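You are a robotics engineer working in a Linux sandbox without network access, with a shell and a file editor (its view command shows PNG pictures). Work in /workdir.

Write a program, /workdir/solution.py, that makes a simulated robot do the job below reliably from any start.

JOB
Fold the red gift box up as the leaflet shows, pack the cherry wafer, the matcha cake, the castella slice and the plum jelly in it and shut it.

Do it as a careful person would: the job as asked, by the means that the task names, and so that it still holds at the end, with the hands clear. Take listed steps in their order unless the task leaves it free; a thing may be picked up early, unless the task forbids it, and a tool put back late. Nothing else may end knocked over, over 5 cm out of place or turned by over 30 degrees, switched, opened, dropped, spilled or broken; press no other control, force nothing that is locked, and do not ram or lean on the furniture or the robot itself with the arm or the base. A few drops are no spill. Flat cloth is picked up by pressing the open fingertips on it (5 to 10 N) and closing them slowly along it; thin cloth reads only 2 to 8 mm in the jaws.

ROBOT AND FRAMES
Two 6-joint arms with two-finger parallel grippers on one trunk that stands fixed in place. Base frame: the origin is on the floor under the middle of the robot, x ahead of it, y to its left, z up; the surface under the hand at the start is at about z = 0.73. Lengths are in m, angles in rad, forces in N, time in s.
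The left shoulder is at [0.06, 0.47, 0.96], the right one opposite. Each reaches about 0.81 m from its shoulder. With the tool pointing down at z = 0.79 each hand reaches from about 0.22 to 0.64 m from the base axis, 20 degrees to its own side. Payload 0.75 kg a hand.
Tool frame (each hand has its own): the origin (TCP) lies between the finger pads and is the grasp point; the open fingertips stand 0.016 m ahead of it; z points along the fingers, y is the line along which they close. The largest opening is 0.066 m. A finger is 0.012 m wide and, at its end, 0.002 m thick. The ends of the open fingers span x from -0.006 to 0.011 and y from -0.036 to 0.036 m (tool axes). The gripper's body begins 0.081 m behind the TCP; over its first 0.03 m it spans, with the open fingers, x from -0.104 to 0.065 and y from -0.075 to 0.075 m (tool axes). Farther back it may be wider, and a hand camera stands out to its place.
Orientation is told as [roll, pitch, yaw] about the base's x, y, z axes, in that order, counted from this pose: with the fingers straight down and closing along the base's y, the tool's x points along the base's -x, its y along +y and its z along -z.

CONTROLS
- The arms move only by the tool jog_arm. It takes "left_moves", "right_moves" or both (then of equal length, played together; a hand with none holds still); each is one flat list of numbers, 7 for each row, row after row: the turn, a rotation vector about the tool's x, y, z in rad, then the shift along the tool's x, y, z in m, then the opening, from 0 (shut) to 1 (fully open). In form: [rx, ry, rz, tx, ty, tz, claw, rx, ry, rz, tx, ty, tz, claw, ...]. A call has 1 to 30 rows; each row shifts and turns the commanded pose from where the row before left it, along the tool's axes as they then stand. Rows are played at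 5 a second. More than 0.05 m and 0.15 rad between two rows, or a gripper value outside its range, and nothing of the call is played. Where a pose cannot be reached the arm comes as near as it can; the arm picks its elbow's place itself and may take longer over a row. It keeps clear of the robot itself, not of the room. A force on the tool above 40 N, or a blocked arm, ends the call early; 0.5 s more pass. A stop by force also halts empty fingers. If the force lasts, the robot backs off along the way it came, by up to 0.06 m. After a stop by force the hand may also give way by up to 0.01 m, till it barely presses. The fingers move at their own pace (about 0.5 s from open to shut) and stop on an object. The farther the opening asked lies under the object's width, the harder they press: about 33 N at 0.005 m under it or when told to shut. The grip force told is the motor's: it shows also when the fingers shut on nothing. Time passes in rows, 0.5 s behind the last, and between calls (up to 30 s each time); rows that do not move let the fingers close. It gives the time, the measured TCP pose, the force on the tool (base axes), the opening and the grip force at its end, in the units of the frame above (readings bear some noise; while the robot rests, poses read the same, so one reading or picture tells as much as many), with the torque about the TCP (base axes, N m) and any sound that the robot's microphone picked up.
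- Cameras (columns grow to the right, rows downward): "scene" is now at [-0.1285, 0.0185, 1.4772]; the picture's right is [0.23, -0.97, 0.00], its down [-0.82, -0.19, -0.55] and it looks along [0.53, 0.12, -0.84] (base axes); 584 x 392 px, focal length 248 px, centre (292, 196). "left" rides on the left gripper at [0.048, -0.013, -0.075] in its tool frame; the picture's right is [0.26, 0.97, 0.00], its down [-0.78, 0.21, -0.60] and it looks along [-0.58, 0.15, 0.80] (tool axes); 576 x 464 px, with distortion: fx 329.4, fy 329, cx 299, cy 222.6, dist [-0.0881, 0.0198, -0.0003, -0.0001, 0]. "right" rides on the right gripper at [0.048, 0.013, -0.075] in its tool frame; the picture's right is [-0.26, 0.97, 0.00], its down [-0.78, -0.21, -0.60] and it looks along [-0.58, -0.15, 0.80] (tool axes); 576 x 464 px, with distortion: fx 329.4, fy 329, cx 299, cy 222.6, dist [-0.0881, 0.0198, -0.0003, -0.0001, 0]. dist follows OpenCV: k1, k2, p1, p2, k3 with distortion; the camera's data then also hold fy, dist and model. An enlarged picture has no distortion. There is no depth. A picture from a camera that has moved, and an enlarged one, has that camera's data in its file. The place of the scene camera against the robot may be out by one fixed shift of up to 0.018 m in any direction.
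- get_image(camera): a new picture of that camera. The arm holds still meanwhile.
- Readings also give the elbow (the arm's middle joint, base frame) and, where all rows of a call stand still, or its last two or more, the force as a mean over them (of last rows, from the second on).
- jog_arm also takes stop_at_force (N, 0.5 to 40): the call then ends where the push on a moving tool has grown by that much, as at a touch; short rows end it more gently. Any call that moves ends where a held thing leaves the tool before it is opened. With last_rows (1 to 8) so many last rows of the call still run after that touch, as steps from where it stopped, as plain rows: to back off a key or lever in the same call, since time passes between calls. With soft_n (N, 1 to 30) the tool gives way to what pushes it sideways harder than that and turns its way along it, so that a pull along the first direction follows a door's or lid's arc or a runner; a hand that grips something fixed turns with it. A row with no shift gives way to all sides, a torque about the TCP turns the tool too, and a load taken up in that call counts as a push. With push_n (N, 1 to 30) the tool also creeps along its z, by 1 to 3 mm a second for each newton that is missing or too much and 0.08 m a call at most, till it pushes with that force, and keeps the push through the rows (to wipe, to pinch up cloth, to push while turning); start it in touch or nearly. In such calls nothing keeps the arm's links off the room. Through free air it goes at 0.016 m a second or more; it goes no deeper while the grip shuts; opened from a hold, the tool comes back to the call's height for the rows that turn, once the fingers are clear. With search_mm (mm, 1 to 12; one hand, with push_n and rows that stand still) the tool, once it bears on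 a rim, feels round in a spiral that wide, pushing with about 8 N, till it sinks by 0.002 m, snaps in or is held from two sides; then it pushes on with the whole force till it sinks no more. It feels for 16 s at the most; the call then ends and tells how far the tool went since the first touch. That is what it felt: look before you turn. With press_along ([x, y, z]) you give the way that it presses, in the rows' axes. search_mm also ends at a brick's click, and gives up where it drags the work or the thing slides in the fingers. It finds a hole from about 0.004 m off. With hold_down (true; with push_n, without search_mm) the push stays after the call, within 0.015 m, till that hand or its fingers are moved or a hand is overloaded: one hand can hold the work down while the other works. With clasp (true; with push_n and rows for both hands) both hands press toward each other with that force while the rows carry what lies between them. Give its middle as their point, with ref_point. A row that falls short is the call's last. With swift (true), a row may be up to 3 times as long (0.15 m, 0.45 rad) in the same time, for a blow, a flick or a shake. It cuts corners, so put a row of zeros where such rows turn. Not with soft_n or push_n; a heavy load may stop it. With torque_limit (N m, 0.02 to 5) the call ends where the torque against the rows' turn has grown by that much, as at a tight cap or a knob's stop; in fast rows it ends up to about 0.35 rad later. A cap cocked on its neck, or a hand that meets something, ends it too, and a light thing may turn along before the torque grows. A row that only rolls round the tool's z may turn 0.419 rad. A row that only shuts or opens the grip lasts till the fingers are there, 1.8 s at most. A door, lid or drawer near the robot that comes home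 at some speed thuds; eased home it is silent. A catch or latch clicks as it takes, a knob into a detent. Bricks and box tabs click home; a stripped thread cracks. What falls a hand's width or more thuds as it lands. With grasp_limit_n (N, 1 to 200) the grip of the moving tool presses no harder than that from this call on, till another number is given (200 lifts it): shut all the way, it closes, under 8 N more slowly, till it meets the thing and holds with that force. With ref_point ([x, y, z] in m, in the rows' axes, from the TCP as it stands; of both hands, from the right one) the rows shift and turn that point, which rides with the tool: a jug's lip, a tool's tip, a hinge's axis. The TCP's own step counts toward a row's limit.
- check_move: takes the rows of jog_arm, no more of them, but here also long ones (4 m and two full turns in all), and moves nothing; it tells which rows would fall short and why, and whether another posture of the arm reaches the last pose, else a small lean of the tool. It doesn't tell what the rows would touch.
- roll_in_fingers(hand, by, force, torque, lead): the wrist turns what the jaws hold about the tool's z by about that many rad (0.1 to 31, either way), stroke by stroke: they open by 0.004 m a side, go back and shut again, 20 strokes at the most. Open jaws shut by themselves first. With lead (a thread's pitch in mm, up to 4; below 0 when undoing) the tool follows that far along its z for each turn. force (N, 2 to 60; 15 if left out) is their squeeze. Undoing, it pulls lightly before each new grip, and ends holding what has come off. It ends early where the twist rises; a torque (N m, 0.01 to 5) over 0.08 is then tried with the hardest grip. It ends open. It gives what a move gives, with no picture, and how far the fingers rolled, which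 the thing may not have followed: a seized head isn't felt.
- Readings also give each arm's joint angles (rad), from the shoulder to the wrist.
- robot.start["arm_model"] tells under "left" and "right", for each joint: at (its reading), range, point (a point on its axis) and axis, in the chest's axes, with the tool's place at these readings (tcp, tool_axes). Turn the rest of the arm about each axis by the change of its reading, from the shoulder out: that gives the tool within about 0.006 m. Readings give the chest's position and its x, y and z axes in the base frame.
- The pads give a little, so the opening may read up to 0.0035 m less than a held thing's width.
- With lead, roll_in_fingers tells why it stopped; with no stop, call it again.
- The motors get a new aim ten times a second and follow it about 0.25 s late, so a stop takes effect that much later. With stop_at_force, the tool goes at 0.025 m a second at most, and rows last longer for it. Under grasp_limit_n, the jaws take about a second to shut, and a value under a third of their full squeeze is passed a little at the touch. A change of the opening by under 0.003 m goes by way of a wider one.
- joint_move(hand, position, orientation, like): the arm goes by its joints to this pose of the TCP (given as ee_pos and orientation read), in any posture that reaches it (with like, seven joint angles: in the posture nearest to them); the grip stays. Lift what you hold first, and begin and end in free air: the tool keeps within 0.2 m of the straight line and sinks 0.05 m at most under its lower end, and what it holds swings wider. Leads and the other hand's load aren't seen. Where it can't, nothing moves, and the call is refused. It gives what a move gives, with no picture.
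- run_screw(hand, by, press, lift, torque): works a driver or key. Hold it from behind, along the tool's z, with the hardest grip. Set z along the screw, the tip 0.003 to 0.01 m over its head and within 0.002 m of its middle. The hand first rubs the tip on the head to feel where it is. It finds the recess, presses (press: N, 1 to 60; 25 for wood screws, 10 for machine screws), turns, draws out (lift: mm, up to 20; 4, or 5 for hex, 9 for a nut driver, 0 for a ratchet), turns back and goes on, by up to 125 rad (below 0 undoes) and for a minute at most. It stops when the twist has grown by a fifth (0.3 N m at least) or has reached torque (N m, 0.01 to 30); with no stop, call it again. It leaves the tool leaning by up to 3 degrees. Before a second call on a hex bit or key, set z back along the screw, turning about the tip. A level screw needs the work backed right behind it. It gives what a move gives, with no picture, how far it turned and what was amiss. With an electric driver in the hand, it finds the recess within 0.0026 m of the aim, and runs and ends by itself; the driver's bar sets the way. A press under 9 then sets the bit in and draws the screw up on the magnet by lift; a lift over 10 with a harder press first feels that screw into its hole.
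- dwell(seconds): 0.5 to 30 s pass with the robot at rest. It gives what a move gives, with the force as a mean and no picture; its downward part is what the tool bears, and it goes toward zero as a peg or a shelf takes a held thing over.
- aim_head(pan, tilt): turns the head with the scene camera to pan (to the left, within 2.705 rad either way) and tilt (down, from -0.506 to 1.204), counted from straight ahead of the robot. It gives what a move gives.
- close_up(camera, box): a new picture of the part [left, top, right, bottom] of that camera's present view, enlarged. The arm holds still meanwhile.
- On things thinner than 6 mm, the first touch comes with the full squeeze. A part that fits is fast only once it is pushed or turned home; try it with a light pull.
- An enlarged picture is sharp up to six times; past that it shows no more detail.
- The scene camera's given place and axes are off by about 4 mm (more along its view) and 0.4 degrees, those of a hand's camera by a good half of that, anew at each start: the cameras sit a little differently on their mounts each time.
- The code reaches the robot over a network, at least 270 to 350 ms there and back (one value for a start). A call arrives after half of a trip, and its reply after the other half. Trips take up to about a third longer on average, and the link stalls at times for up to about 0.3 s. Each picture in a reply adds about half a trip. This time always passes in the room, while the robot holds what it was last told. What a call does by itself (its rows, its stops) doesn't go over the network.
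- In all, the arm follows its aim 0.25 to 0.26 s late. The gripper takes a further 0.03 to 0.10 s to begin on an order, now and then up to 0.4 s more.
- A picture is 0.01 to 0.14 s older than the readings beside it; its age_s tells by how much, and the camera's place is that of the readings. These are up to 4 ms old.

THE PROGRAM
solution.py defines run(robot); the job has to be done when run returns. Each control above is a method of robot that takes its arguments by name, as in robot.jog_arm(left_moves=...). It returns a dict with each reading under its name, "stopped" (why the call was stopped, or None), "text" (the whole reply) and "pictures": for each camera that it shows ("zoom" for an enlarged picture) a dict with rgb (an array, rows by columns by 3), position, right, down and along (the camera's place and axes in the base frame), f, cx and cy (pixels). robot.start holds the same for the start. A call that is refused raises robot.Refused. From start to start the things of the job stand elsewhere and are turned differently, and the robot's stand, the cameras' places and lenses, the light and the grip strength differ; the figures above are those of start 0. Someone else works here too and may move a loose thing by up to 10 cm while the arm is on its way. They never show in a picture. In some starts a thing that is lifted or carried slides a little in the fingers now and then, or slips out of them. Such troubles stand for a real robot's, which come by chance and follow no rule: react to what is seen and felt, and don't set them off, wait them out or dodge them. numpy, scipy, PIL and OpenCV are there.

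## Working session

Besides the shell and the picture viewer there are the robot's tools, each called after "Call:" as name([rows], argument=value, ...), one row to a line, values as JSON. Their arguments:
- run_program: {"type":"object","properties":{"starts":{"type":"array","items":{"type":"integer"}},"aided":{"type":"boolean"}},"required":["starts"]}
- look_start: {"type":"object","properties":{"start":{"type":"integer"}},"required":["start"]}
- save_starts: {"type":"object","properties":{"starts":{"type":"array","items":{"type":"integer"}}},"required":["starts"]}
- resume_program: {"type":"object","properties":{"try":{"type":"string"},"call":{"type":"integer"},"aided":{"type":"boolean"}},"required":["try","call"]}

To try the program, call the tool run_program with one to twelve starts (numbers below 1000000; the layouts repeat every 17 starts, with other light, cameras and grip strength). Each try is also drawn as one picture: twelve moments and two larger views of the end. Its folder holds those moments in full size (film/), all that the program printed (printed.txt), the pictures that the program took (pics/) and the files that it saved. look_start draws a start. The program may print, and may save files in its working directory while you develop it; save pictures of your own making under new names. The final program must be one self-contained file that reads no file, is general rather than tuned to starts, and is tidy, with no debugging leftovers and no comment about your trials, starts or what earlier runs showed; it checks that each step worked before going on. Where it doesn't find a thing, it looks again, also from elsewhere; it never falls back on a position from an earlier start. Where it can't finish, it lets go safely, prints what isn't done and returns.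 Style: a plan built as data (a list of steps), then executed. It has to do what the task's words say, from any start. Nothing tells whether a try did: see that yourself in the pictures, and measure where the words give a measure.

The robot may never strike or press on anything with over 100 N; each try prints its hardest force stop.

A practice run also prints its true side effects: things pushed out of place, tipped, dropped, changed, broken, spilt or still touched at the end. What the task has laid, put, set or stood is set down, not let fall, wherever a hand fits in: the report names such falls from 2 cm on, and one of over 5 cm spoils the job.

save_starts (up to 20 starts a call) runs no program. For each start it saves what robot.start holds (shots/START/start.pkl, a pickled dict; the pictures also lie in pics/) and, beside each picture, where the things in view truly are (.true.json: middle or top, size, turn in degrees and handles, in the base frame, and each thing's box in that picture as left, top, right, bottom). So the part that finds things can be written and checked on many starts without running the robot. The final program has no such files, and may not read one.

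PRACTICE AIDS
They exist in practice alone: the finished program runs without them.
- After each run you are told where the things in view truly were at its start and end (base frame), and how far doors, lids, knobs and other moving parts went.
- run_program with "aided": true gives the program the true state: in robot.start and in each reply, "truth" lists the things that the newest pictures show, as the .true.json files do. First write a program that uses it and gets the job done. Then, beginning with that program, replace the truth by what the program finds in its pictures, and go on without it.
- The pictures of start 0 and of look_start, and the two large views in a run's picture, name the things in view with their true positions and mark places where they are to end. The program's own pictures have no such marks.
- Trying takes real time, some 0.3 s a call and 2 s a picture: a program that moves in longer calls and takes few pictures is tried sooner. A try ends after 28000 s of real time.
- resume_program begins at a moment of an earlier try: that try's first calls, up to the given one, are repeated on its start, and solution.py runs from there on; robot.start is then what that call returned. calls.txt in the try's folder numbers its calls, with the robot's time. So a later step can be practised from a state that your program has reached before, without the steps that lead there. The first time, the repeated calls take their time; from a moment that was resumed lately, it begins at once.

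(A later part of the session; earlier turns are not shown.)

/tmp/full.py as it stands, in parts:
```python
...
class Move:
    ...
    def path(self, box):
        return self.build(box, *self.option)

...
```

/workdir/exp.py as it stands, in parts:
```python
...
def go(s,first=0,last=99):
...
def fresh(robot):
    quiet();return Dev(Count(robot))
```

View /workdir/runs/078_start0/film.png

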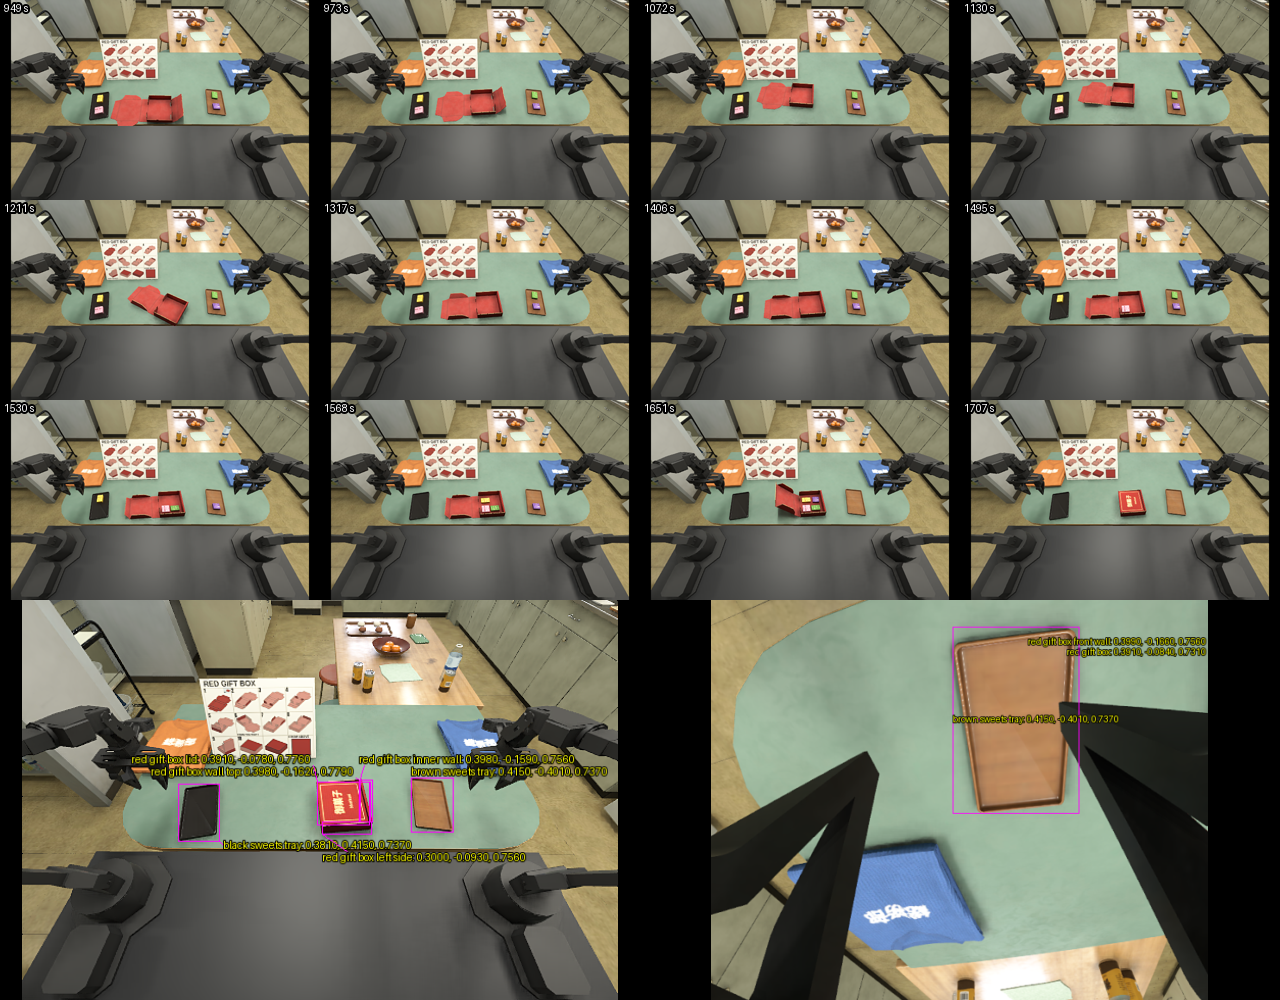

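```bash
cd /workdir; cat lg.sh; ./lg.sh 078 1 999 230 | cut -c1-230 | tail -170
```

```text
#!/bin/bash
# lg.sh RUNDIRGLOB [from] [to] [width]: compact log
d=$(ls -d /workdir/runs/$1* | tail -1); sed 's/np\.int64//g;s/np\.float64//g;s/box \[[^]]*\] -*[0-9]* tilt 0;*//;s/front wall/fw/g;s/wall top/wt/g;s/inner wall \([0-9-]\)/iw \1/g;s/front ear \([0-9-]\)/fe \1/g;s/back ear \([0-9-]\)/be \1/g;s/lid wing/wing/g;s/  */ /g' $d/log.txt | sed -n "${2:-1},${3:-\$}p" | cut -c1-${4:-150}
== roll the inner wall over 949 #367 iw 8.1; wt 2.6; fw 46.6 
 place 1.9 -> 0.2 [ 0.4 -0.02 5. ]
 slide ('far side', 40, 1, -30, 'left') 0.0
LOC [406. -15. 4.] mis 0.007 err [ 6. 6. -0.] fw 46-14 wt 3+21 iw 8-8 bw 0-16 lid -0+18 ns 80-8 nfe 86-6 nbe 86+7 fs 90+8 ffe 87+17 fbe 85+7 fw 0+6
 staged 0.1 [(25, 1, 0), (-65, 40, 30, -1)]
rolled 998 #382 r lag [ 6.6 -3.1 9.9] w26.2 Rfe 93.5; wt 87.2; iw 34.9; fw 90.6; Lbe 86; Rside 89.3; Lfe 93.6; Lside 89 
squeezed 1004 #384 r lag [ 9.1 -4.9 8.8] w8.5 Rfe 89.6; iw 102.4; fw 90; wt 78; Lbe 86; Rside 90; Lfe 89.6; Lside 90 
pressed 1022 #390 r lag [ 9.2 -2.7 7.7] w9.1 l lag [-0.6 1.4 -2.5] w0.0 Rfe 89.8; Lfe 89.8; iw 91.3; fw 90.2; wt 89.3; Lside 89.6; Rside 90; Lbe 86 heard: click, click 
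opened 1026 #392 r lag [5.2 1. 4.4] w15.8 l lag [-0.7 1.7 -2.9] w0.0 Rfe 89.8; iw 86.1; fw 90.3; Lfe 89.8; wt 93; Lside 89.6; Rside 90; Lbe 86 
LOC [400. -16. 7.] mis 0.001 err [-0.1 1. -0.3] wt 93-7 iw 86+8 bw 0-2 lid -0+1 ns 90-1 nbe 86-0 fs 90+0 fbe 85+0 fw 0+2
== stand the near wing up 1043 #400 wt 93.1; iw 86.1 
 place 12.8 -> 0.1 [ 0.46 -0.02 -5. ]
 slide ('near side', 40, 1, -15, 'left') 0.0
LOC [461. -18. -5.] mis 0.001 err [ 0.2 0.7 -0.1] wt 93-7 iw 86+8
 staged 0.0 [('near side', 0, -1, -15), (20, -1, -20)]
tipped 1091 #414 r lag [ 2.3 -1.3 -0.5] w1.8 box [0.462, -0.024, 0.738] -5 tilt 4; Lbe 85.9; iw 86.1; wt 93 
scoop 1098 #417 l lag [-1.5 1.8 -1.8] w7.8 Lwing 23.1; Lbe 85.9; iw 86.2; wt 93 
free 1125 #426 l lag [-2.2 0.3 -0.6] w34.8 Lwing 62.1; Lbe 85.9 
LOC [466. -25. -5.] mis 0.001 err [0.2 0.5 0.1] wt 93-7 iw 86+8 *nw 62+1
== crease the near wing 1130 #429 wt 92.9; iw 86.3 
 place 8.2 -> 0.5 [ 0.34 -0.08 -30.002]
 slide ('near side', 0, 1, -15, 'left') 0.0
LOC [340. -80. -30.] mis 0.001 err [-0.7 0.5 -0.5] wt 93-7 iw 86+8
 staged 0.2 [('left', 20, 1, -30), (0, 145, 36, 60)]
short 4.3 1178 #444 l lag [-4.9 0.6 3. ] w39.0 Lwing 163.5; iw 86.3 
short 3.2 1181 #446 l lag [-4.2 0.8 2.7] w38.5 Lwing 164; iw 86.3 
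short 2.9 1184 #448 l lag [-4. 1. 2.6] w38.6 Lwing 164.2; iw 86.3 
short 2.6 1188 #450 l lag [-3.8 1.1 2.5] w38.6 Lwing 164.4; iw 86.3 
short 1.8 1191 #452 l lag [-3.5 1. 2.3] w38.6 Lwing 164.5; iw 86.3 
over 1196 #453 l lag [-3.3 1. 2.3] w38.6 Lwing 164.6; iw 86.3 
free 1199 #454 l lag [-0.9 0.3 -0.6] w39.7 Lwing 98.9; iw 86.3 
LOC [342. -78. -30.] mis 0.000 err [ 0.4 0.6 -0.1] wt 93-7 iw 86+8 *nw 99-2
== stand the far wing up 1211 #460 wt 92.8; iw 86.3; Lwing 98.9 
 place 74.5 -> 0.4 [ 0.38 -0. 20.001]
 slide ('near side', 40, 1, 0, 'right') 0.0
LOC [381. 1. 20.] mis 0.000 err [ 0. 1.4 -0.1] wt 93-7 iw 86+8
 staged 0.0 [('near side', 0, 1, 0), (20, -1, 0)]
tipped 1256 #474 r lag [ 3.1 -2.5 0.1] w1.7 box [0.384, -0.003, 0.739] 19 tilt 4; iw 86.4; wt 92.7 
scoop 1263 #477 l lag [ 1.7 1.4 -0.6] w6.8 box [0.38, 0.001, 0.735] 20 tilt 2; Lside 91.1; Rwing 27.2; iw 86.4; wt 92.7 
free 1290 #486 l lag [ 0.3 0.4 -2.7] w34.8 Rwing 63.1; Lwing 98.7 
LOC [382. 5. 20.] mis 0.001 err [-0.2 1. 0.1] wt 93-7 iw 86+8 *fw 63+3
== crease the far wing 1294 #489 Rwing 63.1; wt 92.6 
 place 1.4 -> 0.2 [ 0.38 -0.06 5. ]
 slide ('near side', 0, -1, 15, 'left') 0.0
LOC [380. -59. 5.] mis 0.001 err [-0. 1.2 0.1] wt 93-7 iw 86+8
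 staged 0.1 [('left', 20, 1, 0), (-43.5, 145, 36, 30)]
short 2.3 1341 #504 l lag [1.5 0.2 0.7] w39.6 Rwing 162.5; Lbe 86.6; Lwing 98.9; Rbe 84.8; iw 86.5 
short 2.3 1344 #506 l lag [1.5 0.2 0.7] w39.6 Rwing 162.6; Lbe 86.6; Lwing 98.9; Rbe 84.8; iw 86.5 
short 2.4 1348 #508 l lag [1.5 0.4 0.8] w39.6 Rwing 162.6; Lbe 86.6; Lwing 98.9; Rbe 84.8; iw 86.5 
short 2.4 1351 #510 l lag [1.5 0.3 0.8] w39.6 Rwing 162.6; Lbe 86.6; Lwing 98.8; Rbe 84.8; iw 86.5 
short 2.1 1354 #512 l lag [1.4 0.3 0.7] w39.6 Rwing 162.6; Lbe 86.6; Lwing 98.8; Rbe 84.8; iw 86.6 
short 2.2 1358 #514 l lag [1.4 0.3 0.7] w39.6 Rwing 162.6; Lbe 86.6; Lwing 98.8; Rbe 84.8; iw 86.6 
over 1363 #516 l lag [1.2 0.4 0.8] w39.5 Rwing 162.6; Lbe 86.6; Lwing 98.8; Rbe 84.8; iw 86.6 
free 1366 #517 l lag [ 0. -1.5 0.8] w39.3 Lbe 86.6; Lwing 98.8; Rbe 84.8; iw 86.6 
LOC [381. -58. 6.] mis 0.001 err [-0.5 1.3 -0. ] wt 93-7 iw 87+7 *fw 98+1
== stand the flap up 1380 #523 wt 92.6; Lwing 97; Rwing 97.7; iw 86.6 
 place 0.8 -> 0.0 [ 0.38 -0.08 5. ]
 slide ('near side', 40, -1, 15, 'left') 0.0
LOC [381. -80. 5.] mis 0.001 err [-0.2 0.5 -0.1] wt 93-7 iw 87+7
 staged 0.0 [('near side', 0, 1, -15), (0, 1, -20)]
tipped 1423 #537 r lag [ 3.9 0.9 -0.7] w1.5 box [0.384, -0.08, 0.74] 5 tilt 5; iw 86.6; wt 92.6; Lwing 97 
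scoop 1431 #540 l lag [-2.4 -1.3 -0.9] w1.8 box [0.382, -0.079, 0.733] 4 tilt 1; lid flap 44.5; iw 86.6; wt 92.5; Lwing 97 
free 1454 #548 l lag [-0.2 -0.1 -2.1] w34.8 lid flap 52.2; Lwing 97 
LOC [383. -77. 4.] mis 0.001 err [-0.8 0.7 -0.3] wt 92-6 iw 87+7 *flap 52+0
== pack the cherry wafer 1457 #551 wt 92.5; iw 86.6; Lwing 97 
 staged 0.0 [(180, 20)]
 sweet cherry wafer (90, 180, 20) 0.4 0.82 0.94 [-1. -2. 0.] -1
grip 1477 #564 l lag [-1.2 -1.9 -2.3] w51.6 Lwing 97; wt 92.5; iw 86.6 
leg 1483 #565 l lag [-1.3 0.2 -1.4] w51.6 wt 92.5; iw 86.6; Lwing 97 
leg 1485 #566 l lag [-0.5 -1. 0.2] w51.6 iw 86.6; wt 92.5; Lwing 97 
LOC [383. -77. 5.] mis 0.001 err [ 0.3 0.8 -0.1] wt 92-6 iw 87+7
 packed? cherry wafer 0.79 [ 2. -1. 1.]
== pack the matcha cake 1494 #571 wt 92.5; iw 86.6; Lwing 97 
 staged 0.0 [(0, 0)]
 sweet matcha cake (0, 0, 0) 0.1 0.75 0.91 [-3. 2. 0.] 5
grip 1515 #584 r lag [ 0.6 1.9 -1.3] w39.5 wt 92.5; iw 86.6; Lwing 97 
leg 1519 #585 r lag [ 0.1 2.1 -0.1] w39.5 wt 92.5; iw 86.6 
leg 1521 #586 r lag [0.6 1.7 0.3] w39.5 iw 86.6; wt 92.5; Lwing 97 
LOC [384. -76. 4.] mis 0.003 err [ 0.7 1. -0.3] wt 92-6 iw 87+7
 packed? matcha cake 0.7 [5. 1. 1.]
== pack the castella slice 1530 #591 wt 92.5; iw 86.6; Lwing 97; Lside 89.5 
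 staged 0.5 [(180, 20)]
 sweet castella slice (0, 180, 20) 1.0 0.86 0.97 [-1. -1. 0.] -2
grip 1550 #604 l lag [-1.6 -1.1 -2.4] w37.4 Lwing 97; wt 92.5 
leg 1557 #605 l lag [-2. -0.9 -1.1] w37.4 Rside 89.9; wt 92.5; iw 86.6; Lside 89.5 
leg 1559 #606 l lag [-1.8 -1.1 1.3] w37.4 Rside 89.9; iw 86.6; wt 92.5; Lside 89.5 
LOC [384. -76. 4.] mis 0.003 err [ 0.7 1. -0.3] wt 92-6 iw 87+7
 packed? castella slice 0.71 [-1. -1. 1.]
== pack the plum jelly 1568 #611 wt 92.5; iw 86.6; Lwing 97; Lside 89.5 
 staged 0.0 [(0, 0)]
 sweet plum jelly (90, 180, 0) 0.0 0.72 0.88 [-4. 2. 0.] 13
grip 1591 #624 r lag [-1.3 0.9 -1.7] w45.7 wt 92.5; iw 86.6; Lside 89.5; Rside 89.9; Lwing 97 
leg 1595 #625 r lag [-0.8 1.1 -2.1] w45.7 wt 92.5; iw 86.6; Rside 89.9; Lside 89.5 
leg 1597 #626 r lag [-1.3 0.3 -0.2] w45.6 iw 86.6; wt 92.5; Rside 89.9; Lside 89.5 
LOC [384. -76. 4.] mis 0.003 err [ 0.7 1. -0.3] wt 92-6 iw 87+7
 packed? plum jelly 0.69 [-2. -1. 1.]
== raise the back wall 1606 #631 wt 92.5; iw 86.6; Lwing 97; Lside 89.5 
 staged 0.4 [('far side', -30, -1, -15), (-30, 1, 0)]
held 1636 #640 r lag [ 4.1 -5.8 -0.3] w1.7 l lag [ 1.3 2.4 -0.1] w64.7 lid 18; Lwing 96.9; wt 92.4; iw 86.7; Rbe 89.4; back wall 87.4 
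LOC [388. -82. 5.] mis 0.003 err [0.5 1.4 0.1] wt 92-6 iw 87+7 *bw 38+1 *lid 7-0
== shut the lid 1651 #647 lid flap 51.6; wt 92.4; iw 86.7; Lwing 96.9; Rwing 97.5; Lside 89.5 
 place 1.6 -> 1.4 [ 0.36 -0.08 0. ]
 staged 1.6 [(1, 0), (1, -20)]
astride 1675 #652 l lag [-1.8 0.3 1.8] w62.4 iw 86.7; wt 92.4; back wall 90.5; lid 59.3; Rbe 90; Lbe 90; lid flap 51.6; Rwing 97.5; Lwing 96.9 
flap 1680 #653 l lag [-2.2 -0. -1.8] w62.0 r lag [ 1.6 0.2 -1.4] w0.0 lid flap 54.1; back wall 90.5; wt 92.4; lid 67.9; Rbe 90; Lbe 90; iw 86.7; Rwing 97.5; Lwing 96.9 
tuck 1681 #654 l lag [-3.5 1.7 -3.7] w62.0 r lag [ 1.8 0.1 -1.9] w0.0 lid flap 61.5; back wall 88.3; wt 92.4; lid 71.4; iw 86.7; Rbe 89.5; Lbe 89.5; Rwing 97.5; Lwing 96.9 
tuck 1682 #655 l lag [-3.6 1.9 -4.1] w61.9 r lag [ 2. 1.3 -2.4] w0.0 lid flap 77.4; back wall 87.7; wt 92.4; lid 72.1; iw 86.7; Rbe 89.5; Lbe 89.4; Rwing 97.5; Lwing 96.9 
tuck 1683 #656 l lag [-3.7 2. -4.1] w61.9 r lag [ 2. 1.8 -1.8] w0.0 lid flap 93.6; wt 92.4; back wall 87.5; lid 72.1; iw 86.7; Rbe 89.4; Lbe 89.4; Rwing 97.5; Lwing 96.9 
tuck 1684 #657 l lag [-3.2 2.1 -4. ] w61.9 r lag [ 2.7 5.2 -0.9] w0.0 lid flap 114.5; wt 92.4; back wall 87.4; lid 72; iw 86.7; Rbe 89.4; Lbe 89.4; Rwing 97.5; Lwing 96.9 
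tuck 1686 #658 l lag [ 0.6 2.9 -1.2] w61.8 r lag [4.4 9.2 3.1] w0.0 lid flap 120.3; wt 92.4; back wall 88.2; iw 86.7; lid 74; Rbe 89.5; Lbe 89.5; Rwing 97.5; Lwing 96.9 
tuck 1687 #659 l lag [ 0.9 3. -1.3] w61.8 r lag [3.5 9.8 4.1] w0.0 lid flap 123.7; wt 92.4; iw 86.8; back wall 89.4; lid 79; Rbe 89.6; Lbe 89.5; Rwing 97.5; Lwing 96.9 
off 1690 #661 l lag [ 1.2 3.4 -4.3] w61.7 r lag [ 2.2 -0.5 -1.4] w0.0 wt 92.4; back wall 88.6; lid flap 91.7; iw 86.8; lid 87; Rbe 89.5; Lbe 89.5; Rwing 97.5; Lwing 96.9 
down 1698 #666 l lag [ 1.7 3.5 -1.3] w61.8 back wall 90.5; lid 92; Rbe 90.1; Lbe 92.2; Rwing 97.5; Lwing 96.9; Lside 89.6; lid flap 88.3; wt 92.4 
LOC [397. -82. 5.] mis 0.001 err [ 4.9 1.2 -0.1] wt 92-6 iw 87+7 *bw 88+1 *lid 94+2 ns 90-6 fs 90+6
END cpu 92 1706 #671 wt 92.4; iw 86.8; lid flap 86; Lside 89.6; Lwing 96.9; lid 93.9 
```

```bash
cd /workdir; cat src/l_run.py src/j_steps.py
```

```text
from k_pack import *  # DEV
# ---------------------------------------------------------------- the plan

# A step: its words, its action with its arguments, the creases that it moves, and the test that it has worked.
# A step without a test checks itself as it goes.
Step = namedtuple("Step", "words action arguments creases test")
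TRIES = 6


def folding(words, action, crease, least, *arguments):
    """A step that leaves a crease resting at some least angle."""
    return Step(words, action, arguments, (crease,), lambda job: job.box.angles[crease] >= least)


def creasing(side):
    """Laying a side over bends its ears back too."""
    ears = tuple(side.replace("side", ear) for ear in ("front ear", "back ear"))
    return folding("crease the " + side, Packer.crease_side, side, 86, side)._replace(creases=(side, *ears))


def packing(name):
    return Step("pack the " + name, Packer.pack, (name,), (), lambda job: job.packed(name))


def lid_test(wall, total):
    return lambda job: (job.box.angles["back wall"] >= wall
                        and job.box.angles["back wall"] + job.box.angles["lid"] >= total)


PLAN = [
    folding("loosen the near side", Packer.heave, "near side", 13),
    folding("stand the near side up", Packer.fold_near_side, "near side", 45),
    folding("stand the far side up", Packer.fold_far_side, "far side", 45),
    creasing("near side"),
    creasing("far side"),
    *(folding("fold the %s in" % ear, Packer.fold_ear, ear, 72, ear)
      for ear in ("near front ear", "far front ear", "near back ear", "far back ear")),
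    folding("stand the front wall up", Packer.raise_front, "front wall", 40),
    Step("roll the inner wall over", Packer.roll_front, (), (), lambda job: bool(job.locked)),
    *(step for wing in ("near wing", "far wing") for step in (
        folding("stand the %s up" % wing, Packer.fold_lid_panel, wing, 45, wing),
        folding("crease the " + wing, Packer.crease_wing, wing, 92, wing))),
    folding("stand the flap up", Packer.fold_lid_panel, "flap", 40, "flap"),
    *map(packing, SWEETS),
    Step("raise the back wall", Packer.raise_lid, (), ("back wall", "lid"), lid_test(25, 35)),
    Step("shut the lid", Packer.shut_lid, (), ("back wall", "lid"), lid_test(80, 173)),
]


class Job(Packer):
    """Carries the plan out, looking after each step whether it has worked."""

    def begin(self):
        x, y, yaw = self.calibrate()
        side = 1 if np.cos(yaw) > 0 else -1
        self.box = Box(side, (x, side * y, side * wrap(yaw, np.pi)))

    def attempt(self, step):
        """Do a step once; gives what went wrong, if anything did."""
        trouble = None
        try:
            step.action(self, *step.arguments)
            self.rest(*HANDS)
        except (Trouble, self.robot.Refused) as error:
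            trouble = str(error)
            self.retreat()
        if self.box:
            self.locate(step.creases)
        if step.test:
            return None if step.test(self) else trouble or "the pictures don't show it done"
        return trouble

    def perform(self, step):
        for _ in range(TRIES):
            self.st('== ' + step.words)  # DEV
            trouble = self.attempt(step)
            if not trouble:
                return
            print("Could not yet %s: %s." % (step.words, trouble))
        raise Trouble(trouble)


def run(robot):
    job, plan = Job(robot), [Step("find the box", Job.begin, (), (), None)] + PLAN
    for k, step in enumerate(plan):
        try:
            job.perform(step)
        except (Trouble, robot.Refused) as trouble:
            job.retreat()
            print("Stopped: %s. Not done: %s." % (trouble, "; ".join(rest.words for rest in plan[k:])))
            return
    print("The box is folded, packed and shut.")
from i_work import *  # DEV
# ----------------------------------------------------------------- folding

SPRING = 0.585              # a crease comes back to this share of the farthest that it was bent
HOLD = 5.0                  # seconds for which a crease is held bent
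ROLLED = {"front wall": 90.0, "wall top": 86.0, "inner wall": 94.0, "near front ear": 90.0, "far front ear": 90.0}
# Tucking the flap in: the lid's angle, the flap's, and the push on the flap (N).
TUCK = ((68, 65, 1.5), (68, 78, 2.5), (68, 92, 3.0), (68, 104, 3.5), (74, 104, 3.5), (80, 104, 3.5))


class Folder(Handler):
    """The steps that fold the box."""

    def wait(self, seconds):
        self.hands.take(self.robot.dwell(seconds=seconds))

    def expect(self, angles):
        self.box = self.box.bent(angles)

    def tipper(self, name, pivot, angle, spots=(50,)):
        """The move that pinches a standing side and tips the box about a line across it."""
        def build(box, wall, spot, along, lean):
            grip = Crease(box, wall, name, spot, along, lean).holding(box.angles[wall])
            return [grip, box.tipped(grip, pivot, angle)]

        walls = [wall for wall in ("near side", "far side") if self.box.angles[wall] > 35]
        return Move(name, build, walls, spots, BOTH, LEANS)

    def lifter(self, name, panel, spots, top):
        """The move that takes a panel whose edge is held off the table and bends it up."""
        def build(box, *option):
            crease = Crease(box, panel, name, *option)
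            return crease.slip_under() + crease.scoop() + crease.bend(SCOOP, top)

        return Move(name, build, spots, BOTH, (-40, -20, 0, 20, 40))

    def scoop_up(self, panel, tipper, lifter):
        """One hand tips the box, the other takes the panel that this lifts off the table."""
        self.seize(tipper)
        crease = Crease(self.box, panel, lifter.hand, *lifter.option)
        level, tipped = tipper.path(self.box)
        self.approach(lifter.hand, lifter.path(self.box))
        self.hands.move({tipper.hand: tipped})
        self.st('tipped', tipper.hand)  # DEV
        self.hands.move({lifter.hand: crease.slip_under()})
        self.hands.move({tipper.hand: level})
        self.hands.move({lifter.hand: crease.scoop()})
        self.st('scoop', lifter.hand)  # DEV
        if not self.holds(lifter.hand):
            raise Trouble("the %s hand did not get under the %s" % (lifter.hand, panel))
        return crease

    def heave(self):
        """One hand holds the near side down while the other swings the blank up, so that the side keeps a bend."""
        front, lid, top = self.box.front_hand, self.box.lid_hand, 52

        def build(box, *option):
            return Crease(box, "far side", front, *option).heave(top)

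        lifter = self.lifter(lid, "near side", (-40, 0, 40), 70)
        teams = [(Move(front, build, [spot], BOTH), Move(lid, pressing, [-116], [spot + 15], (8, 22), (-90, -120)),
                  lifter) for spot in (-50, -25, 0)]
        swing, hold, _ = self.stage(*teams)
        path = swing.path(self.box)
        self.press(hold, 15)
        self.approach(front, path)
        still = self.hands[lid].way
        self.hands.move({front: path, lid: [still] * 4 + [still.but(force=still.force - path[6].force / 2)]})
        self.wait(HOLD)
        self.st('heaved', front)  # DEV
        free = path[8].but(force=np.zeros(3))
        self.hands.move({front: path[:7:-1] + [free, free.but(0.015 * self.box.basis[:, 0])],
                         lid: [self.hands[lid].way] * 5 + [still]})
        self.st('down', front)  # DEV
        self.hands.move({lid: still.but(0.015 * UP, force=np.zeros(3), speed=0.02)})
        self.rest(front)
        self.expect({"near side": 21.0})

    def stand_up(self, crease, top):
        """Bend a pinched panel to this angle and let it go where it will rest."""
        self.hands.move({crease.hand: crease.bend(SCOOP, top)})
        self.wait(HOLD)
        self.hands.move({crease.hand: crease.bend(top, SPRING * top)})
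        self.let_go(crease.hand)
        self.expect({crease.name: SPRING * top})
        self.st('free', crease.hand)  # DEV

    def crease_hard(self, panel, top, teams):
        """One hand pins the card while the other lays a standing panel over to this angle and holds it there.

        For each hand, teams gives the spots along the crease for it, and the points for the other hand."""
        def build(box, *option):
            return Crease(box, panel, *option).flatten(box.angles[panel], top)

        move, hold = self.stage(*((Move(hand, build, [hand], spots, BOTH, LEANS), self.holder(OTHER[hand], us, vs))
                                  for hand, (spots, us, vs) in teams.items()))
        self.press(hold, 12)
        path = move.path(self.box)
        self.approach(move.hand, path)
        self.hands.move({move.hand: path})
        crease, arm = Crease(self.box, panel, *move.option), self.hands[move.hand]
        for _ in range(6):
            self.wait(1.5)
            short = top - crease.angle_under(*arm.tip(arm.way.at))
            self.st('short %.1f' % short, move.hand)  # DEV
            if short < 2:
                break
            self.hands.move({move.hand: arm.way.but(force=arm.way.force - min(0.25 * short, 2.5) * UP)})
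        self.wait(HOLD - 1.5)
        self.st('over', move.hand)  # DEV
        back = [way.but(force=np.zeros(3)) for way in build(self.box.bent({panel: SPRING * top}), *move.option)[::-1]]
        self.hands.move({move.hand: back})
        self.expect({panel: SPRING * top})
        self.st('free', move.hand)  # DEV

    def crease_side(self, panel):
        away = -np.sign(PANELS[panel][1][0])
        self.crease_hard(panel, 155, {self.box.front_hand: ((-50, -25), (50 * away,), (45, 70)),
                                      self.box.lid_hand: ((25, 50), (50 * away,), (-45, -70))})
        self.expect({panel.replace("side", ear): -32.0 for ear in ("front ear", "back ear")})

    def fold_near_side(self):
        lifter, hold = self.stage((self.lifter(self.box.lid_hand, "near side", (0, 40), 70),
                                   self.holder(self.box.front_hand, (60, 116), (-10, 20))))
        crease = Crease(self.box, "near side", lifter.hand, *lifter.option)
        self.press(hold, 10)
        self.approach(lifter.hand, lifter.path(self.box))
        set_at = self.box.angles["near side"]
        self.hands.move({lifter.hand: crease.slip_under(set_at, 7, 5.5) + crease.lift(set_at)})
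        self.st('scoop', lifter.hand)  # DEV
        if not self.holds(lifter.hand):
            raise Trouble("the %s hand did not get under the near side" % lifter.hand)
        self.rest(hold.hand)
        self.stand_up(crease, 110)

    def fold_far_side(self):
        tipper = self.tipper(self.box.lid_hand, 134, 7)
        lifter = self.lifter(self.box.front_hand, "far side", (-55, -30), 90)
        self.stage((tipper, lifter))
        crease = self.scoop_up("far side", tipper, lifter)
        self.let_go(tipper.hand)
        self.rest(tipper.hand)
        self.stand_up(crease, 110)

    def fold_ear(self, panel):
        front = "front" in panel
        hand, other = (self.box.front_hand, self.box.lid_hand)[::1 if front else -1]
        top = 147

        def build(box, facing):
            return ear_ways(box, panel, facing, box.angles[panel], top)

        fold = Move(hand, build, BOTH)
        hold = self.holder(other, (0,), (170 if front else -160,))
        self.stage((fold, hold))
        self.press(hold, 10)
        self.seize(fold)
        path = fold.path(self.box)
        self.hands.move({hand: path})
        self.wait(HOLD)
        self.st('fold', hand)  # DEV
        self.hands.move({hand: ear_ways(self.box, panel, *fold.option, top, SPRING * top)})
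        self.let_go(hand)
        self.expect({panel: SPRING * top})
        self.st('free', hand)  # DEV

    def raise_front(self):
        tipper = self.tipper(self.box.lid_hand, 82, 5)
        lifter = self.lifter(self.box.front_hand, "front wall", (-40, 0, 40), 92)
        self.stage((tipper, lifter))
        crease = self.scoop_up("front wall", tipper, lifter)
        self.hands.move({lifter.hand: crease.bend(SCOOP, 92)})
        self.wait(HOLD)
        self.st('front', lifter.hand)  # DEV
        self.hands.move({lifter.hand: crease.bend(92, 60)})
        self.let_go(lifter.hand)
        self.let_go(tipper.hand)
        self.expect({"front wall": SPRING * 90})

    def roll_front(self):
        """One hand rolls the inner wall over the ears; the other pins the floor, then presses the tabs home."""
        front, lid = self.box.front_hand, self.box.lid_hand
        bent = self.box.angles["wall top"] + self.box.angles["inner wall"] > 45

        def build(box, *option):
            return Crease(box, "front wall", front, *option).roll(bent)

        move, top = self.stage(*((Move(front, build, [25 * side], BOTH, LEANS),
                                  Move(lid, topping, [-65 * side], (10, 25, 40), (0, 15, 30), BOTH)) for side in BOTH))
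        crease, path = Crease(self.box, "front wall", front, *move.option), move.path(self.box)
        hold = self.holder(lid, (0,), (50, 70))
        self.choose([Move(front, lambda box: path), hold])
        self.press(hold, 12)
        self.approach(front, path)
        self.hands.heard = ""
        self.hands.move({front: path})
        self.expect({"wall top": 45.0, "inner wall": 60.0})
        self.wait(2.0)
        self.st('rolled', front)  # DEV
        self.hands.move({front: crease.work_down()})
        for _ in range(4):
            self.hands.move({front: crease.squeeze()})
            self.st('squeezed', front)  # DEV
            if self.hands[front].width < 10.5 * MM:
                break
        else:
            raise Trouble("the inner wall did not close on the front wall")
        self.press(top, 12)
        for grip, force in ((6, 15), (3, 18), (2, 22)):
            self.hands.move({lid: self.hands[lid].way.but(force=-force * UP)})
            self.hands.move({front: [self.hands[front].way] * 5}, grasp_limit_n=grip)
            self.st('pressed', front, lid)  # DEV
            if "click" in self.hands.heard:
                break
        self.hands.move({front: [crease.way(4, 12, crease.upright(90), 16)] * 3})
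        self.wait(2.0)
        self.st('opened', front, lid)  # DEV
        self.rest(lid)
        self.let_go(front)
        self.rest(*HANDS)
        sight = Sight(self.close_up(self.box.rim(), 14))
        self.box = min((sight.fit(box, list(ROLLED)) for box in (self.box, self.box.bent(ROLLED))), key=sight.cost)
        if self.box.angles["front wall"] > 78:
            self.expect(ROLLED)
            self.locked = tuple(ROLLED)

    def fold_lid_panel(self, panel):
        """The box is tipped onto its front edge, so that a wing or the flap can be taken and stood up."""
        tipper = self.tipper(self.box.front_hand, -82, -5, (0, 40))
        lifter = self.lifter(self.box.lid_hand, panel, (-20, 0, 20), 100)
        self.stage((tipper, lifter))
        crease = self.scoop_up(panel, tipper, lifter)
        self.let_go(tipper.hand)
        self.rest(tipper.hand)
        self.stand_up(crease, 95 if panel == "flap" else 110)

    def crease_wing(self, panel):
        u = PANELS[panel][1][0]
        self.crease_hard(panel, 165, {self.box.lid_hand: ((0, 20), (-0.5 * u, 0), (145,))})

    def raise_lid(self):
        """One hand holds the box by a side, the other gets under the lid's end and carries it up."""
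        front, lid = self.box.front_hand, self.box.lid_hand

        def build(box, *option):
            return Crease(box, "back wall", lid, *option).raise_lid()

        tipper, lifter = self.stage((self.tipper(front, -82, -5, (-30,)),
                                     Move(lid, build, (-30, 0, 30), BOTH, (-20, 0, 20))))
        self.seize(tipper)
        level, tipped = tipper.path(self.box)
        path = lifter.path(self.box)
        self.approach(lid, path)
        self.hands.move({front: tipped})
        self.hands.move({lid: path[:3]})
        self.hands.move({front: level.but(force=-6 * UP)})
        self.hands.move({lid: path[3:]})
        self.wait(2.0)
        self.st('held', front, lid)  # DEV
        self.hands.move({lid: path[-2:6:-1]})
        self.leave(lid)
        self.let_go(front)
        self.expect({"back wall": 53.0, "lid": 4.0})

    def shut_lid(self):
        """One hand pushes the lid over; the other first backs the box, then folds the flap in."""
        front, lid, angles = self.box.front_hand, self.box.lid_hand, self.box.angles

        def pushing(box, *option):
            crease = Crease(box, "back wall", lid, 0, *option)
            return crease.shut_lid(angles["back wall"], angles["lid"]) + [crease.astride(a) for a in (70, 80, 90)]

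        def tucking(box, *option):
            crease, flap = Crease(box, "back wall", front, 0, *option), angles["flap"]
            return [crease.way(168, 24, crease.upright(135)), crease.on_flap(50, flap, 12).but(speed=0.15),
                    crease.on_flap(56, flap), crease.on_flap(62, flap), crease.on_flap(68, flap, 0, 0.5)] + [
                        crease.on_flap(a, max(b, flap), 0, load) for a, b, load in TUCK]

        push, tuck = self.stage((Move(lid, pushing, BOTH, (-20, 0, 20)), Move(front, tucking, BOTH, (-20, 0, 20))))
        crease = Crease(self.box, "back wall", lid, 0, *push.option)
        path, (stop, *folds) = push.path(self.box), tuck.path(self.box)
        self.approach(front, [stop.backed(), stop, *folds])
        self.hands.move({front: [stop.backed(), stop]})
        self.approach(lid, path)
        self.hands.move({lid: path[:-3]})
        self.expect({"back wall": 55.0, "lid": 35.0})
        self.st('astride', lid)  # DEV
        out = stop.but(crease.basis @ vec(40, 0, 30) * MM)
        self.hands.move({front: [out, out.but(0.1 * UP, speed=0.15), *folds[:4]]})
        self.st('flap', lid, front)  # DEV
        for (angle, _, _), way in zip(TUCK, folds[4:]):
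            self.hands.move({lid: crease.astride(angle - 4), front: way})
            self.st('tuck', lid, front)  # DEV
        self.hands.move({lid: crease.astride(80, 3)})
        self.hands.move({front: folds[-1].but(crease.basis @ vec(25, 0, 12) * MM, force=np.zeros(3))})
        self.st('off', lid, front)  # DEV
        for angle, load in ((85, 4), (90, 6), (90, 10)):
            self.hands.move({lid: crease.astride(angle, load)})
        self.rest(front)
        self.st('down', lid)  # DEV
        self.hands.move({lid: crease.astride(90, 0).but(0.02 * UP, speed=0.02)})
        self.expect({"back wall": 90.0, "lid": 90.0, "flap": 88.0})
```

```bash
cd /workdir; cat > solution.py <<'E'
import sys;sys.path.insert(0,'/workdir')
from exp import *
def run(robot):
    go(fresh(robot))
    import resource;print('rss',resource.getrusage(resource.RUSAGE_SELF).ru_maxrss)
E
python3 - <<'E'
import sys,resource;sys.path.insert(0,'/workdir')
from exp import *
print(resource.getrusage(resource.RUSAGE_SELF).ru_maxrss)
E
cat /tmp/v2.py | head -20; /usr/bin/time -v python3 /tmp/v2.py '078_start0/v6*.pkl' 2>&1 | egrep 'Maximum res|Elapsed'; free -m; df -h /workdir | tail -1; du -sh runs; cat sm.sh
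```

```text
80956
import sys;sys.path.insert(0,'/workdir');sys.path.insert(0,'/tmp')
from v import *
last=None;n=0;t0=time.time()
for p in sorted(sum((glob.glob('/workdir/runs/'+g) for g in sys.argv[1:]),[]),key=lambda p:(p.split('/')[3],int(p.split('/v')[1][:-4]))):
    k=int(p.split('/v')[1][:-4]);skip=last==k-2;last=k
    v,old,true=loadv(p);scanned,loose=pickle.load(open(p,'rb'))[4:6]
    if skip or true.angles['inner wall']>30: continue
    if 0: continue
    S=Sight(v);pr={n:(0 if abs(a)<10 else -32 if a<0 else min((21,55,64,88),key=lambda b:abs(a-b))) for n,a in true.angles.items()}
    loose=list(PANELS)[1:];n+=1
    b=S.fit(S.search(Box(old.side,old.place,pr),12),loose,scanned)
    e={short(n):'%.0f%+.0f'%(true.angles[n],b.angles[n]-true.angles[n]) for n in loose if abs(b.angles[n]-true.angles[n])>(3 if n in scanned else 6) and true.angles[n]!=old.angles[n]+1e9}
    d=(b.place-true.place)*(1e3,1e3,57.3)
    if e or abs(d).max()>2 or S.misfit(b)>0.008: print(p[14:],np.round(d,1),'mis %.3f'%S.misfit(b),e)
    Image.fromarray(np.hstack([overlay(S,b),v.rgb])).save('/tmp/o_%s_%s.png'%(p.split('/')[3],p.split('/')[-1][:-4]))
print(n,(time.time()-t0)/n)
               total        used        free      shared  buff/cache   available
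Mem:            3991         373        3554          13         285        3617
Swap:              0           0           0
/dev/vda        252G  2.8G   79G   4% /
1.2G	runs
#!/bin/bash
# summary of runs: sm.sh first_run_number [last]
for d in /workdir/runs/*; do n=$(basename $d); k=$((10#${n%%_*})); if [ $k -ge $1 ] && [ $k -le ${2:-999} ]; then
echo "--- $n: $(grep -c '^==' $d/log.txt) steps, last: $(grep '^==' $d/log.txt | tail -1 | cut -c1-50)"; grep -nE '^(Could|GAVE|END|FAULT|Trace|Stopped|The box|[A-Za-z]*Error)' $d/log.txt | cut -c1-${3:-150}; fi; done
```

Call:
run_program(starts=[18,19,20,21,22,24,25,26,28,29,30,31], aided=true)

```text
start 18: the program ran to its end; ended at 1672 s after 599 calls; force stops 0; side effects: none; picture: runs/079_start18/film.png
truly, at the start (base frame, m): red gift box middle [0.452, -0.024, 0.731], turned 13.0 degrees; cherry wafer middle [0.396, 0.444, 0.743], turned -32.0 degrees; red gift box inside top [0.452, -0.023, 0.733], turned 13.0 degrees; matcha cake middle [0.349, -0.32, 0.743], turned 177.0 degrees; castella slice middle [0.454, 0.525, 0.743], turned -37.0 degrees; plum jelly middle [0.351, -0.42, 0.743], turned -174.0 degrees; red gift box left front ear middle [0.363, -0.155, 0.731], turned to -0.0 degrees (shut 90.0, open 0.0); red gift box front wall middle [0.476, -0.128, 0.731], turned to -0.0 degrees (shut 90.0, open 0.0); red gift box wall top middle [0.482, -0.154, 0.731], turned to -0.0 degrees (shut 90.0, open 0.0); red gift box inner wall middle [0.488, -0.181, 0.731], turned to 0.0 degrees (shut 90.0, open 0.0); red gift box left side middle [0.34, -0.05, 0.731], turned to 0.0 degrees (shut 90.0, open 0.0); red gift box left lid wing middle [0.303, 0.157, 0.731], turned to 0.0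 degrees (shut 90.0, open 0.0); red gift box lid middle [0.407, 0.177, 0.731], turned to 0.0 degrees (shut 90.0, open 0.0); red gift box left back ear middle [0.317, 0.053, 0.731], turned to 0.0 degrees (shut 90.0, open 0.0); red gift box back wall middle [0.429, 0.079, 0.731], turned to -0.0 degrees (shut 90.0, open 0.0); red gift box right front ear middle [0.589, -0.104, 0.731], turned to -0.0 degrees (shut 90.0, open 0.0)
truly, at the end (base frame, m): red gift box middle [0.374, -0.068, 0.731], turned 7.0 degrees; cherry wafer middle [0.327, -0.054, 0.742], turned 15.0 degrees; red gift box inside top [0.374, -0.066, 0.733], turned 7.0 degrees; matcha cake middle [0.341, -0.108, 0.742], turned -167.0 degrees; castella slice middle [0.409, -0.05, 0.742], turned -3.0 degrees; plum jelly middle [0.412, -0.106, 0.742], turned -177.0 degrees; brown sweets tray middle [0.35, -0.37, 0.737], turned -179.0 degrees; black sweets tray middle [0.425, 0.484, 0.737], turned -35.0 degrees; red gift box lid flap middle [0.352, 0.126, 0.897], turned to 52.4 degrees (shut 90.0, open 0.0); red gift box wall top middle [0.383, -0.146, 0.779], turned to 93.2 degrees (shut 90.0, open 0.0); red gift box front wall middle [0.384, -0.149, 0.756], turned to 89.4 degrees (shut 90.0, open 0.0); red gift box inner wall middle [0.383, -0.142, 0.756], turned to 86.0 degrees (shut 90.0, open 0.0); red gift box lid middle [0.355, 0.096, 0.812], turned to 43.9 degrees (shut 90.0, open 0.0); red gift box left lid wing middle [0.273, 0.072, 0.824], turned to 97.8 degrees (shut 90.0, open 0.0); red gift box right lid wing middle [0.442, 0.092, 0.824], turned to 95.0 degrees (shut 90.0, open 0.0); red gift box left side middle [0.283, -0.079, 0.756], turned to 90.0 degrees (shut 90.0, open 0.0)
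truly, parts that move: red gift box left front ear turns from 90 (shut) to 0 (open) degrees: -0 at the start, -64.2 to 146.5 on the way, 89.6 at the end; red gift box front wall turns from 90 (shut) to 0 (open) degrees: -0 at the start, -0.7 to 90.6 on the way, 89.4 at the end; red gift box wall top turns from 90 (shut) to 0 (open) degrees: -0 at the start, -0.8 to 96.7 on the way, 93.2 at the end; red gift box inner wall turns from 90 (shut) to 0 (open) degrees: 0 at the start, 0 to 103.2 on the way, 86 at the end; red gift box left side turns from 90 (shut) to 0 (open) degrees: 0 at the start, -0.1 to 156.3 on the way, 90 at the end; red gift box left lid wing turns from 90 (shut) to 0 (open) degrees: 0 at the start, 0 to 163.2 on the way, 97.8 at the end; red gift box lid turns from 90 (shut) to 0 (open) degrees: 0 at the start, -1.9 to 86.7 on the way, 43.9 at the end; red gift box left back ear turns from 90 (shut) to 0 (open) degrees: 0 at the start, -61.7 to 147 on the way, 86.2 at the end

start 19: the program ran to its end; ended at 1556 s after 573 calls; force stops 0; side effects: none; picture: runs/079_start19/film.png
truly, at the start (base frame, m): red gift box middle [0.453, 0.073, 0.731], turned 12.0 degrees; cherry wafer middle [0.369, 0.541, 0.743], turned -73.0 degrees; red gift box inside top [0.453, 0.075, 0.733], turned 12.0 degrees; matcha cake middle [0.522, -0.266, 0.743], turned 92.0 degrees; castella slice middle [0.465, 0.565, 0.743], turned -78.0 degrees; plum jelly middle [0.422, -0.277, 0.743], turned 101.0 degrees; red gift box left front ear middle [0.362, -0.055, 0.731], turned to -0.0 degrees (shut 90.0, open 0.0); red gift box left side middle [0.34, 0.05, 0.731], turned to 0.0 degrees (shut 90.0, open 0.0); red gift box front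 wall middle [0.475, -0.031, 0.731], turned to -0.0 degrees (shut 90.0, open 0.0); red gift box wall top middle [0.48, -0.057, 0.731], turned to -0.0 degrees (shut 90.0, open 0.0); red gift box inner wall middle [0.486, -0.084, 0.731], turned to 0.0 degrees (shut 90.0, open 0.0); red gift box left back ear middle [0.319, 0.153, 0.731], turned to 0.0 degrees (shut 90.0, open 0.0); red gift box lid middle [0.412, 0.275, 0.731], turned to 0.0 degrees (shut 90.0, open 0.0); red gift box left lid wing middle [0.308, 0.257, 0.731], turned to 0.0 degrees (shut 90.0, open 0.0); red gift box back wall middle [0.432, 0.177, 0.731], turned to -0.0 degrees (shut 90.0, open 0.0); red gift box lid flap middle [0.392, 0.369, 0.731], turned to 0.0 degrees (shut 90.0, open 0.0)
truly, at the end (base frame, m): red gift box middle [0.381, -0.039, 0.731], turned 8.0 degrees; castella slice middle [0.412, -0.005, 0.742], turned 8.0 degrees; black sweets tray middle [0.417, 0.553, 0.737], turned -76.0 degrees; brown sweets tray middle [0.472, -0.272, 0.737], turned 96.0 degrees; red gift box wall top middle [0.391, -0.117, 0.78], turned to 80.0 degrees (shut 90.0, open 0.0); red gift box front wall middle [0.391, -0.12, 0.756], turned to 89.5 degrees (shut 90.0, open 0.0); red gift box inner wall middle [0.391, -0.113, 0.757], turned to 99.0 degrees (shut 90.0, open 0.0); red gift box lid flap middle [0.39, -0.109, 0.753], turned to 84.8 degrees (shut 90.0, open 0.0); red gift box left side middle [0.29, -0.051, 0.756], turned to 90.2 degrees (shut 90.0, open 0.0); red gift box left lid wing middle [0.296, -0.046, 0.758], turned to 96.4 degrees (shut 90.0, open 0.0); red gift box back wall middle [0.37, 0.043, 0.756], turned to 87.6 degrees (shut 90.0, open 0.0)
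truly, parts that move: red gift box left front ear turns from 90 (shut) to 0 (open) degrees: -0 at the start, -67 to 145.4 on the way, 89.6 at the end; red gift box left side turns from 90 (shut) to 0 (open) degrees: 0 at the start, -0.1 to 157.3 on the way, 90.2 at the end; red gift box front wall turns from 90 (shut) to 0 (open) degrees: -0 at the start, -0.8 to 90.5 on the way, 89.5 at the end; red gift box wall top turns from 90 (shut) to 0 (open) degrees: -0 at the start, -0.2 to 98.2 on the way, 80 at the end; red gift box inner wall turns from 90 (shut) to 0 (open) degrees: 0 at the start, 0 to 110.2 on the way, 99 at the end; red gift box left back ear turns from 90 (shut) to 0 (open) degrees: 0 at the start, -66.9 to 146.9 on the way, 89.4 at the end; red gift box lid turns from 90 (shut) to 0 (open) degrees: 0 at the start, -1.7 to 94.9 on the way, 94.9 at the end; red gift box left lid wing turns from 90 (shut) to 0 (open) degrees: 0 at the start, 0 to 166.1 on the way, 96.4 at the end

start 20: the program ran to its end; ended at 1546 s after 574 calls; force stops 0; side effects: none; picture: runs/079_start20/film.png
truly, at the start (base frame, m): red gift box middle [0.495, -0.038, 0.731], turned 12.0 degrees; cherry wafer middle [0.364, 0.458, 0.743], turned 179.0 degrees; red gift box inside top [0.495, -0.036, 0.733], turned 12.0 degrees; matcha cake middle [0.445, -0.398, 0.743], turned 171.0 degrees; castella slice middle [0.357, 0.359, 0.743], turned 174.0 degrees; plum jelly middle [0.437, -0.497, 0.743], turned -180.0 degrees; red gift box left front ear middle [0.404, -0.167, 0.731], turned to -0.0 degrees (shut 90.0, open 0.0); red gift box left lid wing middle [0.348, 0.145, 0.731], turned to 0.0 degrees (shut 90.0, open 0.0); red gift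 box left back ear middle [0.36, 0.041, 0.731], turned to 0.0 degrees (shut 90.0, open 0.0); red gift box lid middle [0.452, 0.164, 0.731], turned to 0.0 degrees (shut 90.0, open 0.0); red gift box left side middle [0.382, -0.062, 0.731], turned to 0.0 degrees (shut 90.0, open 0.0); red gift box back wall middle [0.473, 0.066, 0.731], turned to -0.0 degrees (shut 90.0, open 0.0); red gift box wall top middle [0.522, -0.168, 0.731], turned to -0.0 degrees (shut 90.0, open 0.0); red gift box inner wall middle [0.528, -0.194, 0.731], turned to -0.0 degrees (shut 90.0, open 0.0); red gift box front wall middle [0.517, -0.141, 0.731], turned to -0.0 degrees (shut 90.0, open 0.0); red gift box lid flap middle [0.432, 0.258, 0.731], turned to 0.0 degrees (shut 90.0, open 0.0)
truly, at the end (base frame, m): red gift box middle [0.385, -0.066, 0.731], turned 8.0 degrees; castella slice middle [0.417, -0.03, 0.742], turned -172.0 degrees; black sweets tray middle [0.316, 0.417, 0.737], turned 151.0 degrees; brown sweets tray middle [0.441, -0.448, 0.737], turned 175.0 degrees; red gift box wall top middle [0.396, -0.144, 0.779], turned to 93.4 degrees (shut 90.0, open 0.0); red gift box front wall middle [0.396, -0.147, 0.756], turned to 89.4 degrees (shut 90.0, open 0.0); red gift box inner wall middle [0.395, -0.14, 0.755], turned to 85.7 degrees (shut 90.0, open 0.0); red gift box lid flap middle [0.395, -0.135, 0.755], turned to 85.4 degrees (shut 90.0, open 0.0); red gift box left side middle [0.294, -0.079, 0.756], turned to 89.7 degrees (shut 90.0, open 0.0); red gift box left lid wing middle [0.301, -0.073, 0.759], turned to 97.7 degrees (shut 90.0, open 0.0); red gift box lid middle [0.384, -0.059, 0.777], turned to 94.3 degrees (shut 90.0, open 0.0)
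truly, parts that move: red gift box left front ear turns from 90 (shut) to 0 (open) degrees: -0 at the start, -63 to 145.5 on the way, 89.6 at the end; red gift box left lid wing turns from 90 (shut) to 0 (open) degrees: 0 at the start, 0 to 165.8 on the way, 97.7 at the end; red gift box left back ear turns from 90 (shut) to 0 (open) degrees: 0 at the start, -62.9 to 147.1 on the way, 89.4 at the end; red gift box lid turns from 90 (shut) to 0 (open) degrees: 0 at the start, -1.9 to 94.3 on the way, 94.3 at the end; red gift box left side turns from 90 (shut) to 0 (open) degrees: 0 at the start, -0.2 to 156 on the way, 89.7 at the end; red gift box back wall turns from 90 (shut) to 0 (open) degrees: -0 at the start, -2 to 90.5 on the way, 87.5 at the end; red gift box wall top turns from 90 (shut) to 0 (open) degrees: -0 at the start, -0.4 to 98.1 on the way, 93.4 at the end; red gift box inner wall turns from 90 (shut) to 0 (open) degrees: -0 at the start, -0 to 103.8 on the way, 85.7 at the end

start 21: the program ran to its end; ended at 1672 s after 603 calls; force stops 0; side effects: none; picture: runs/079_start21/film.png
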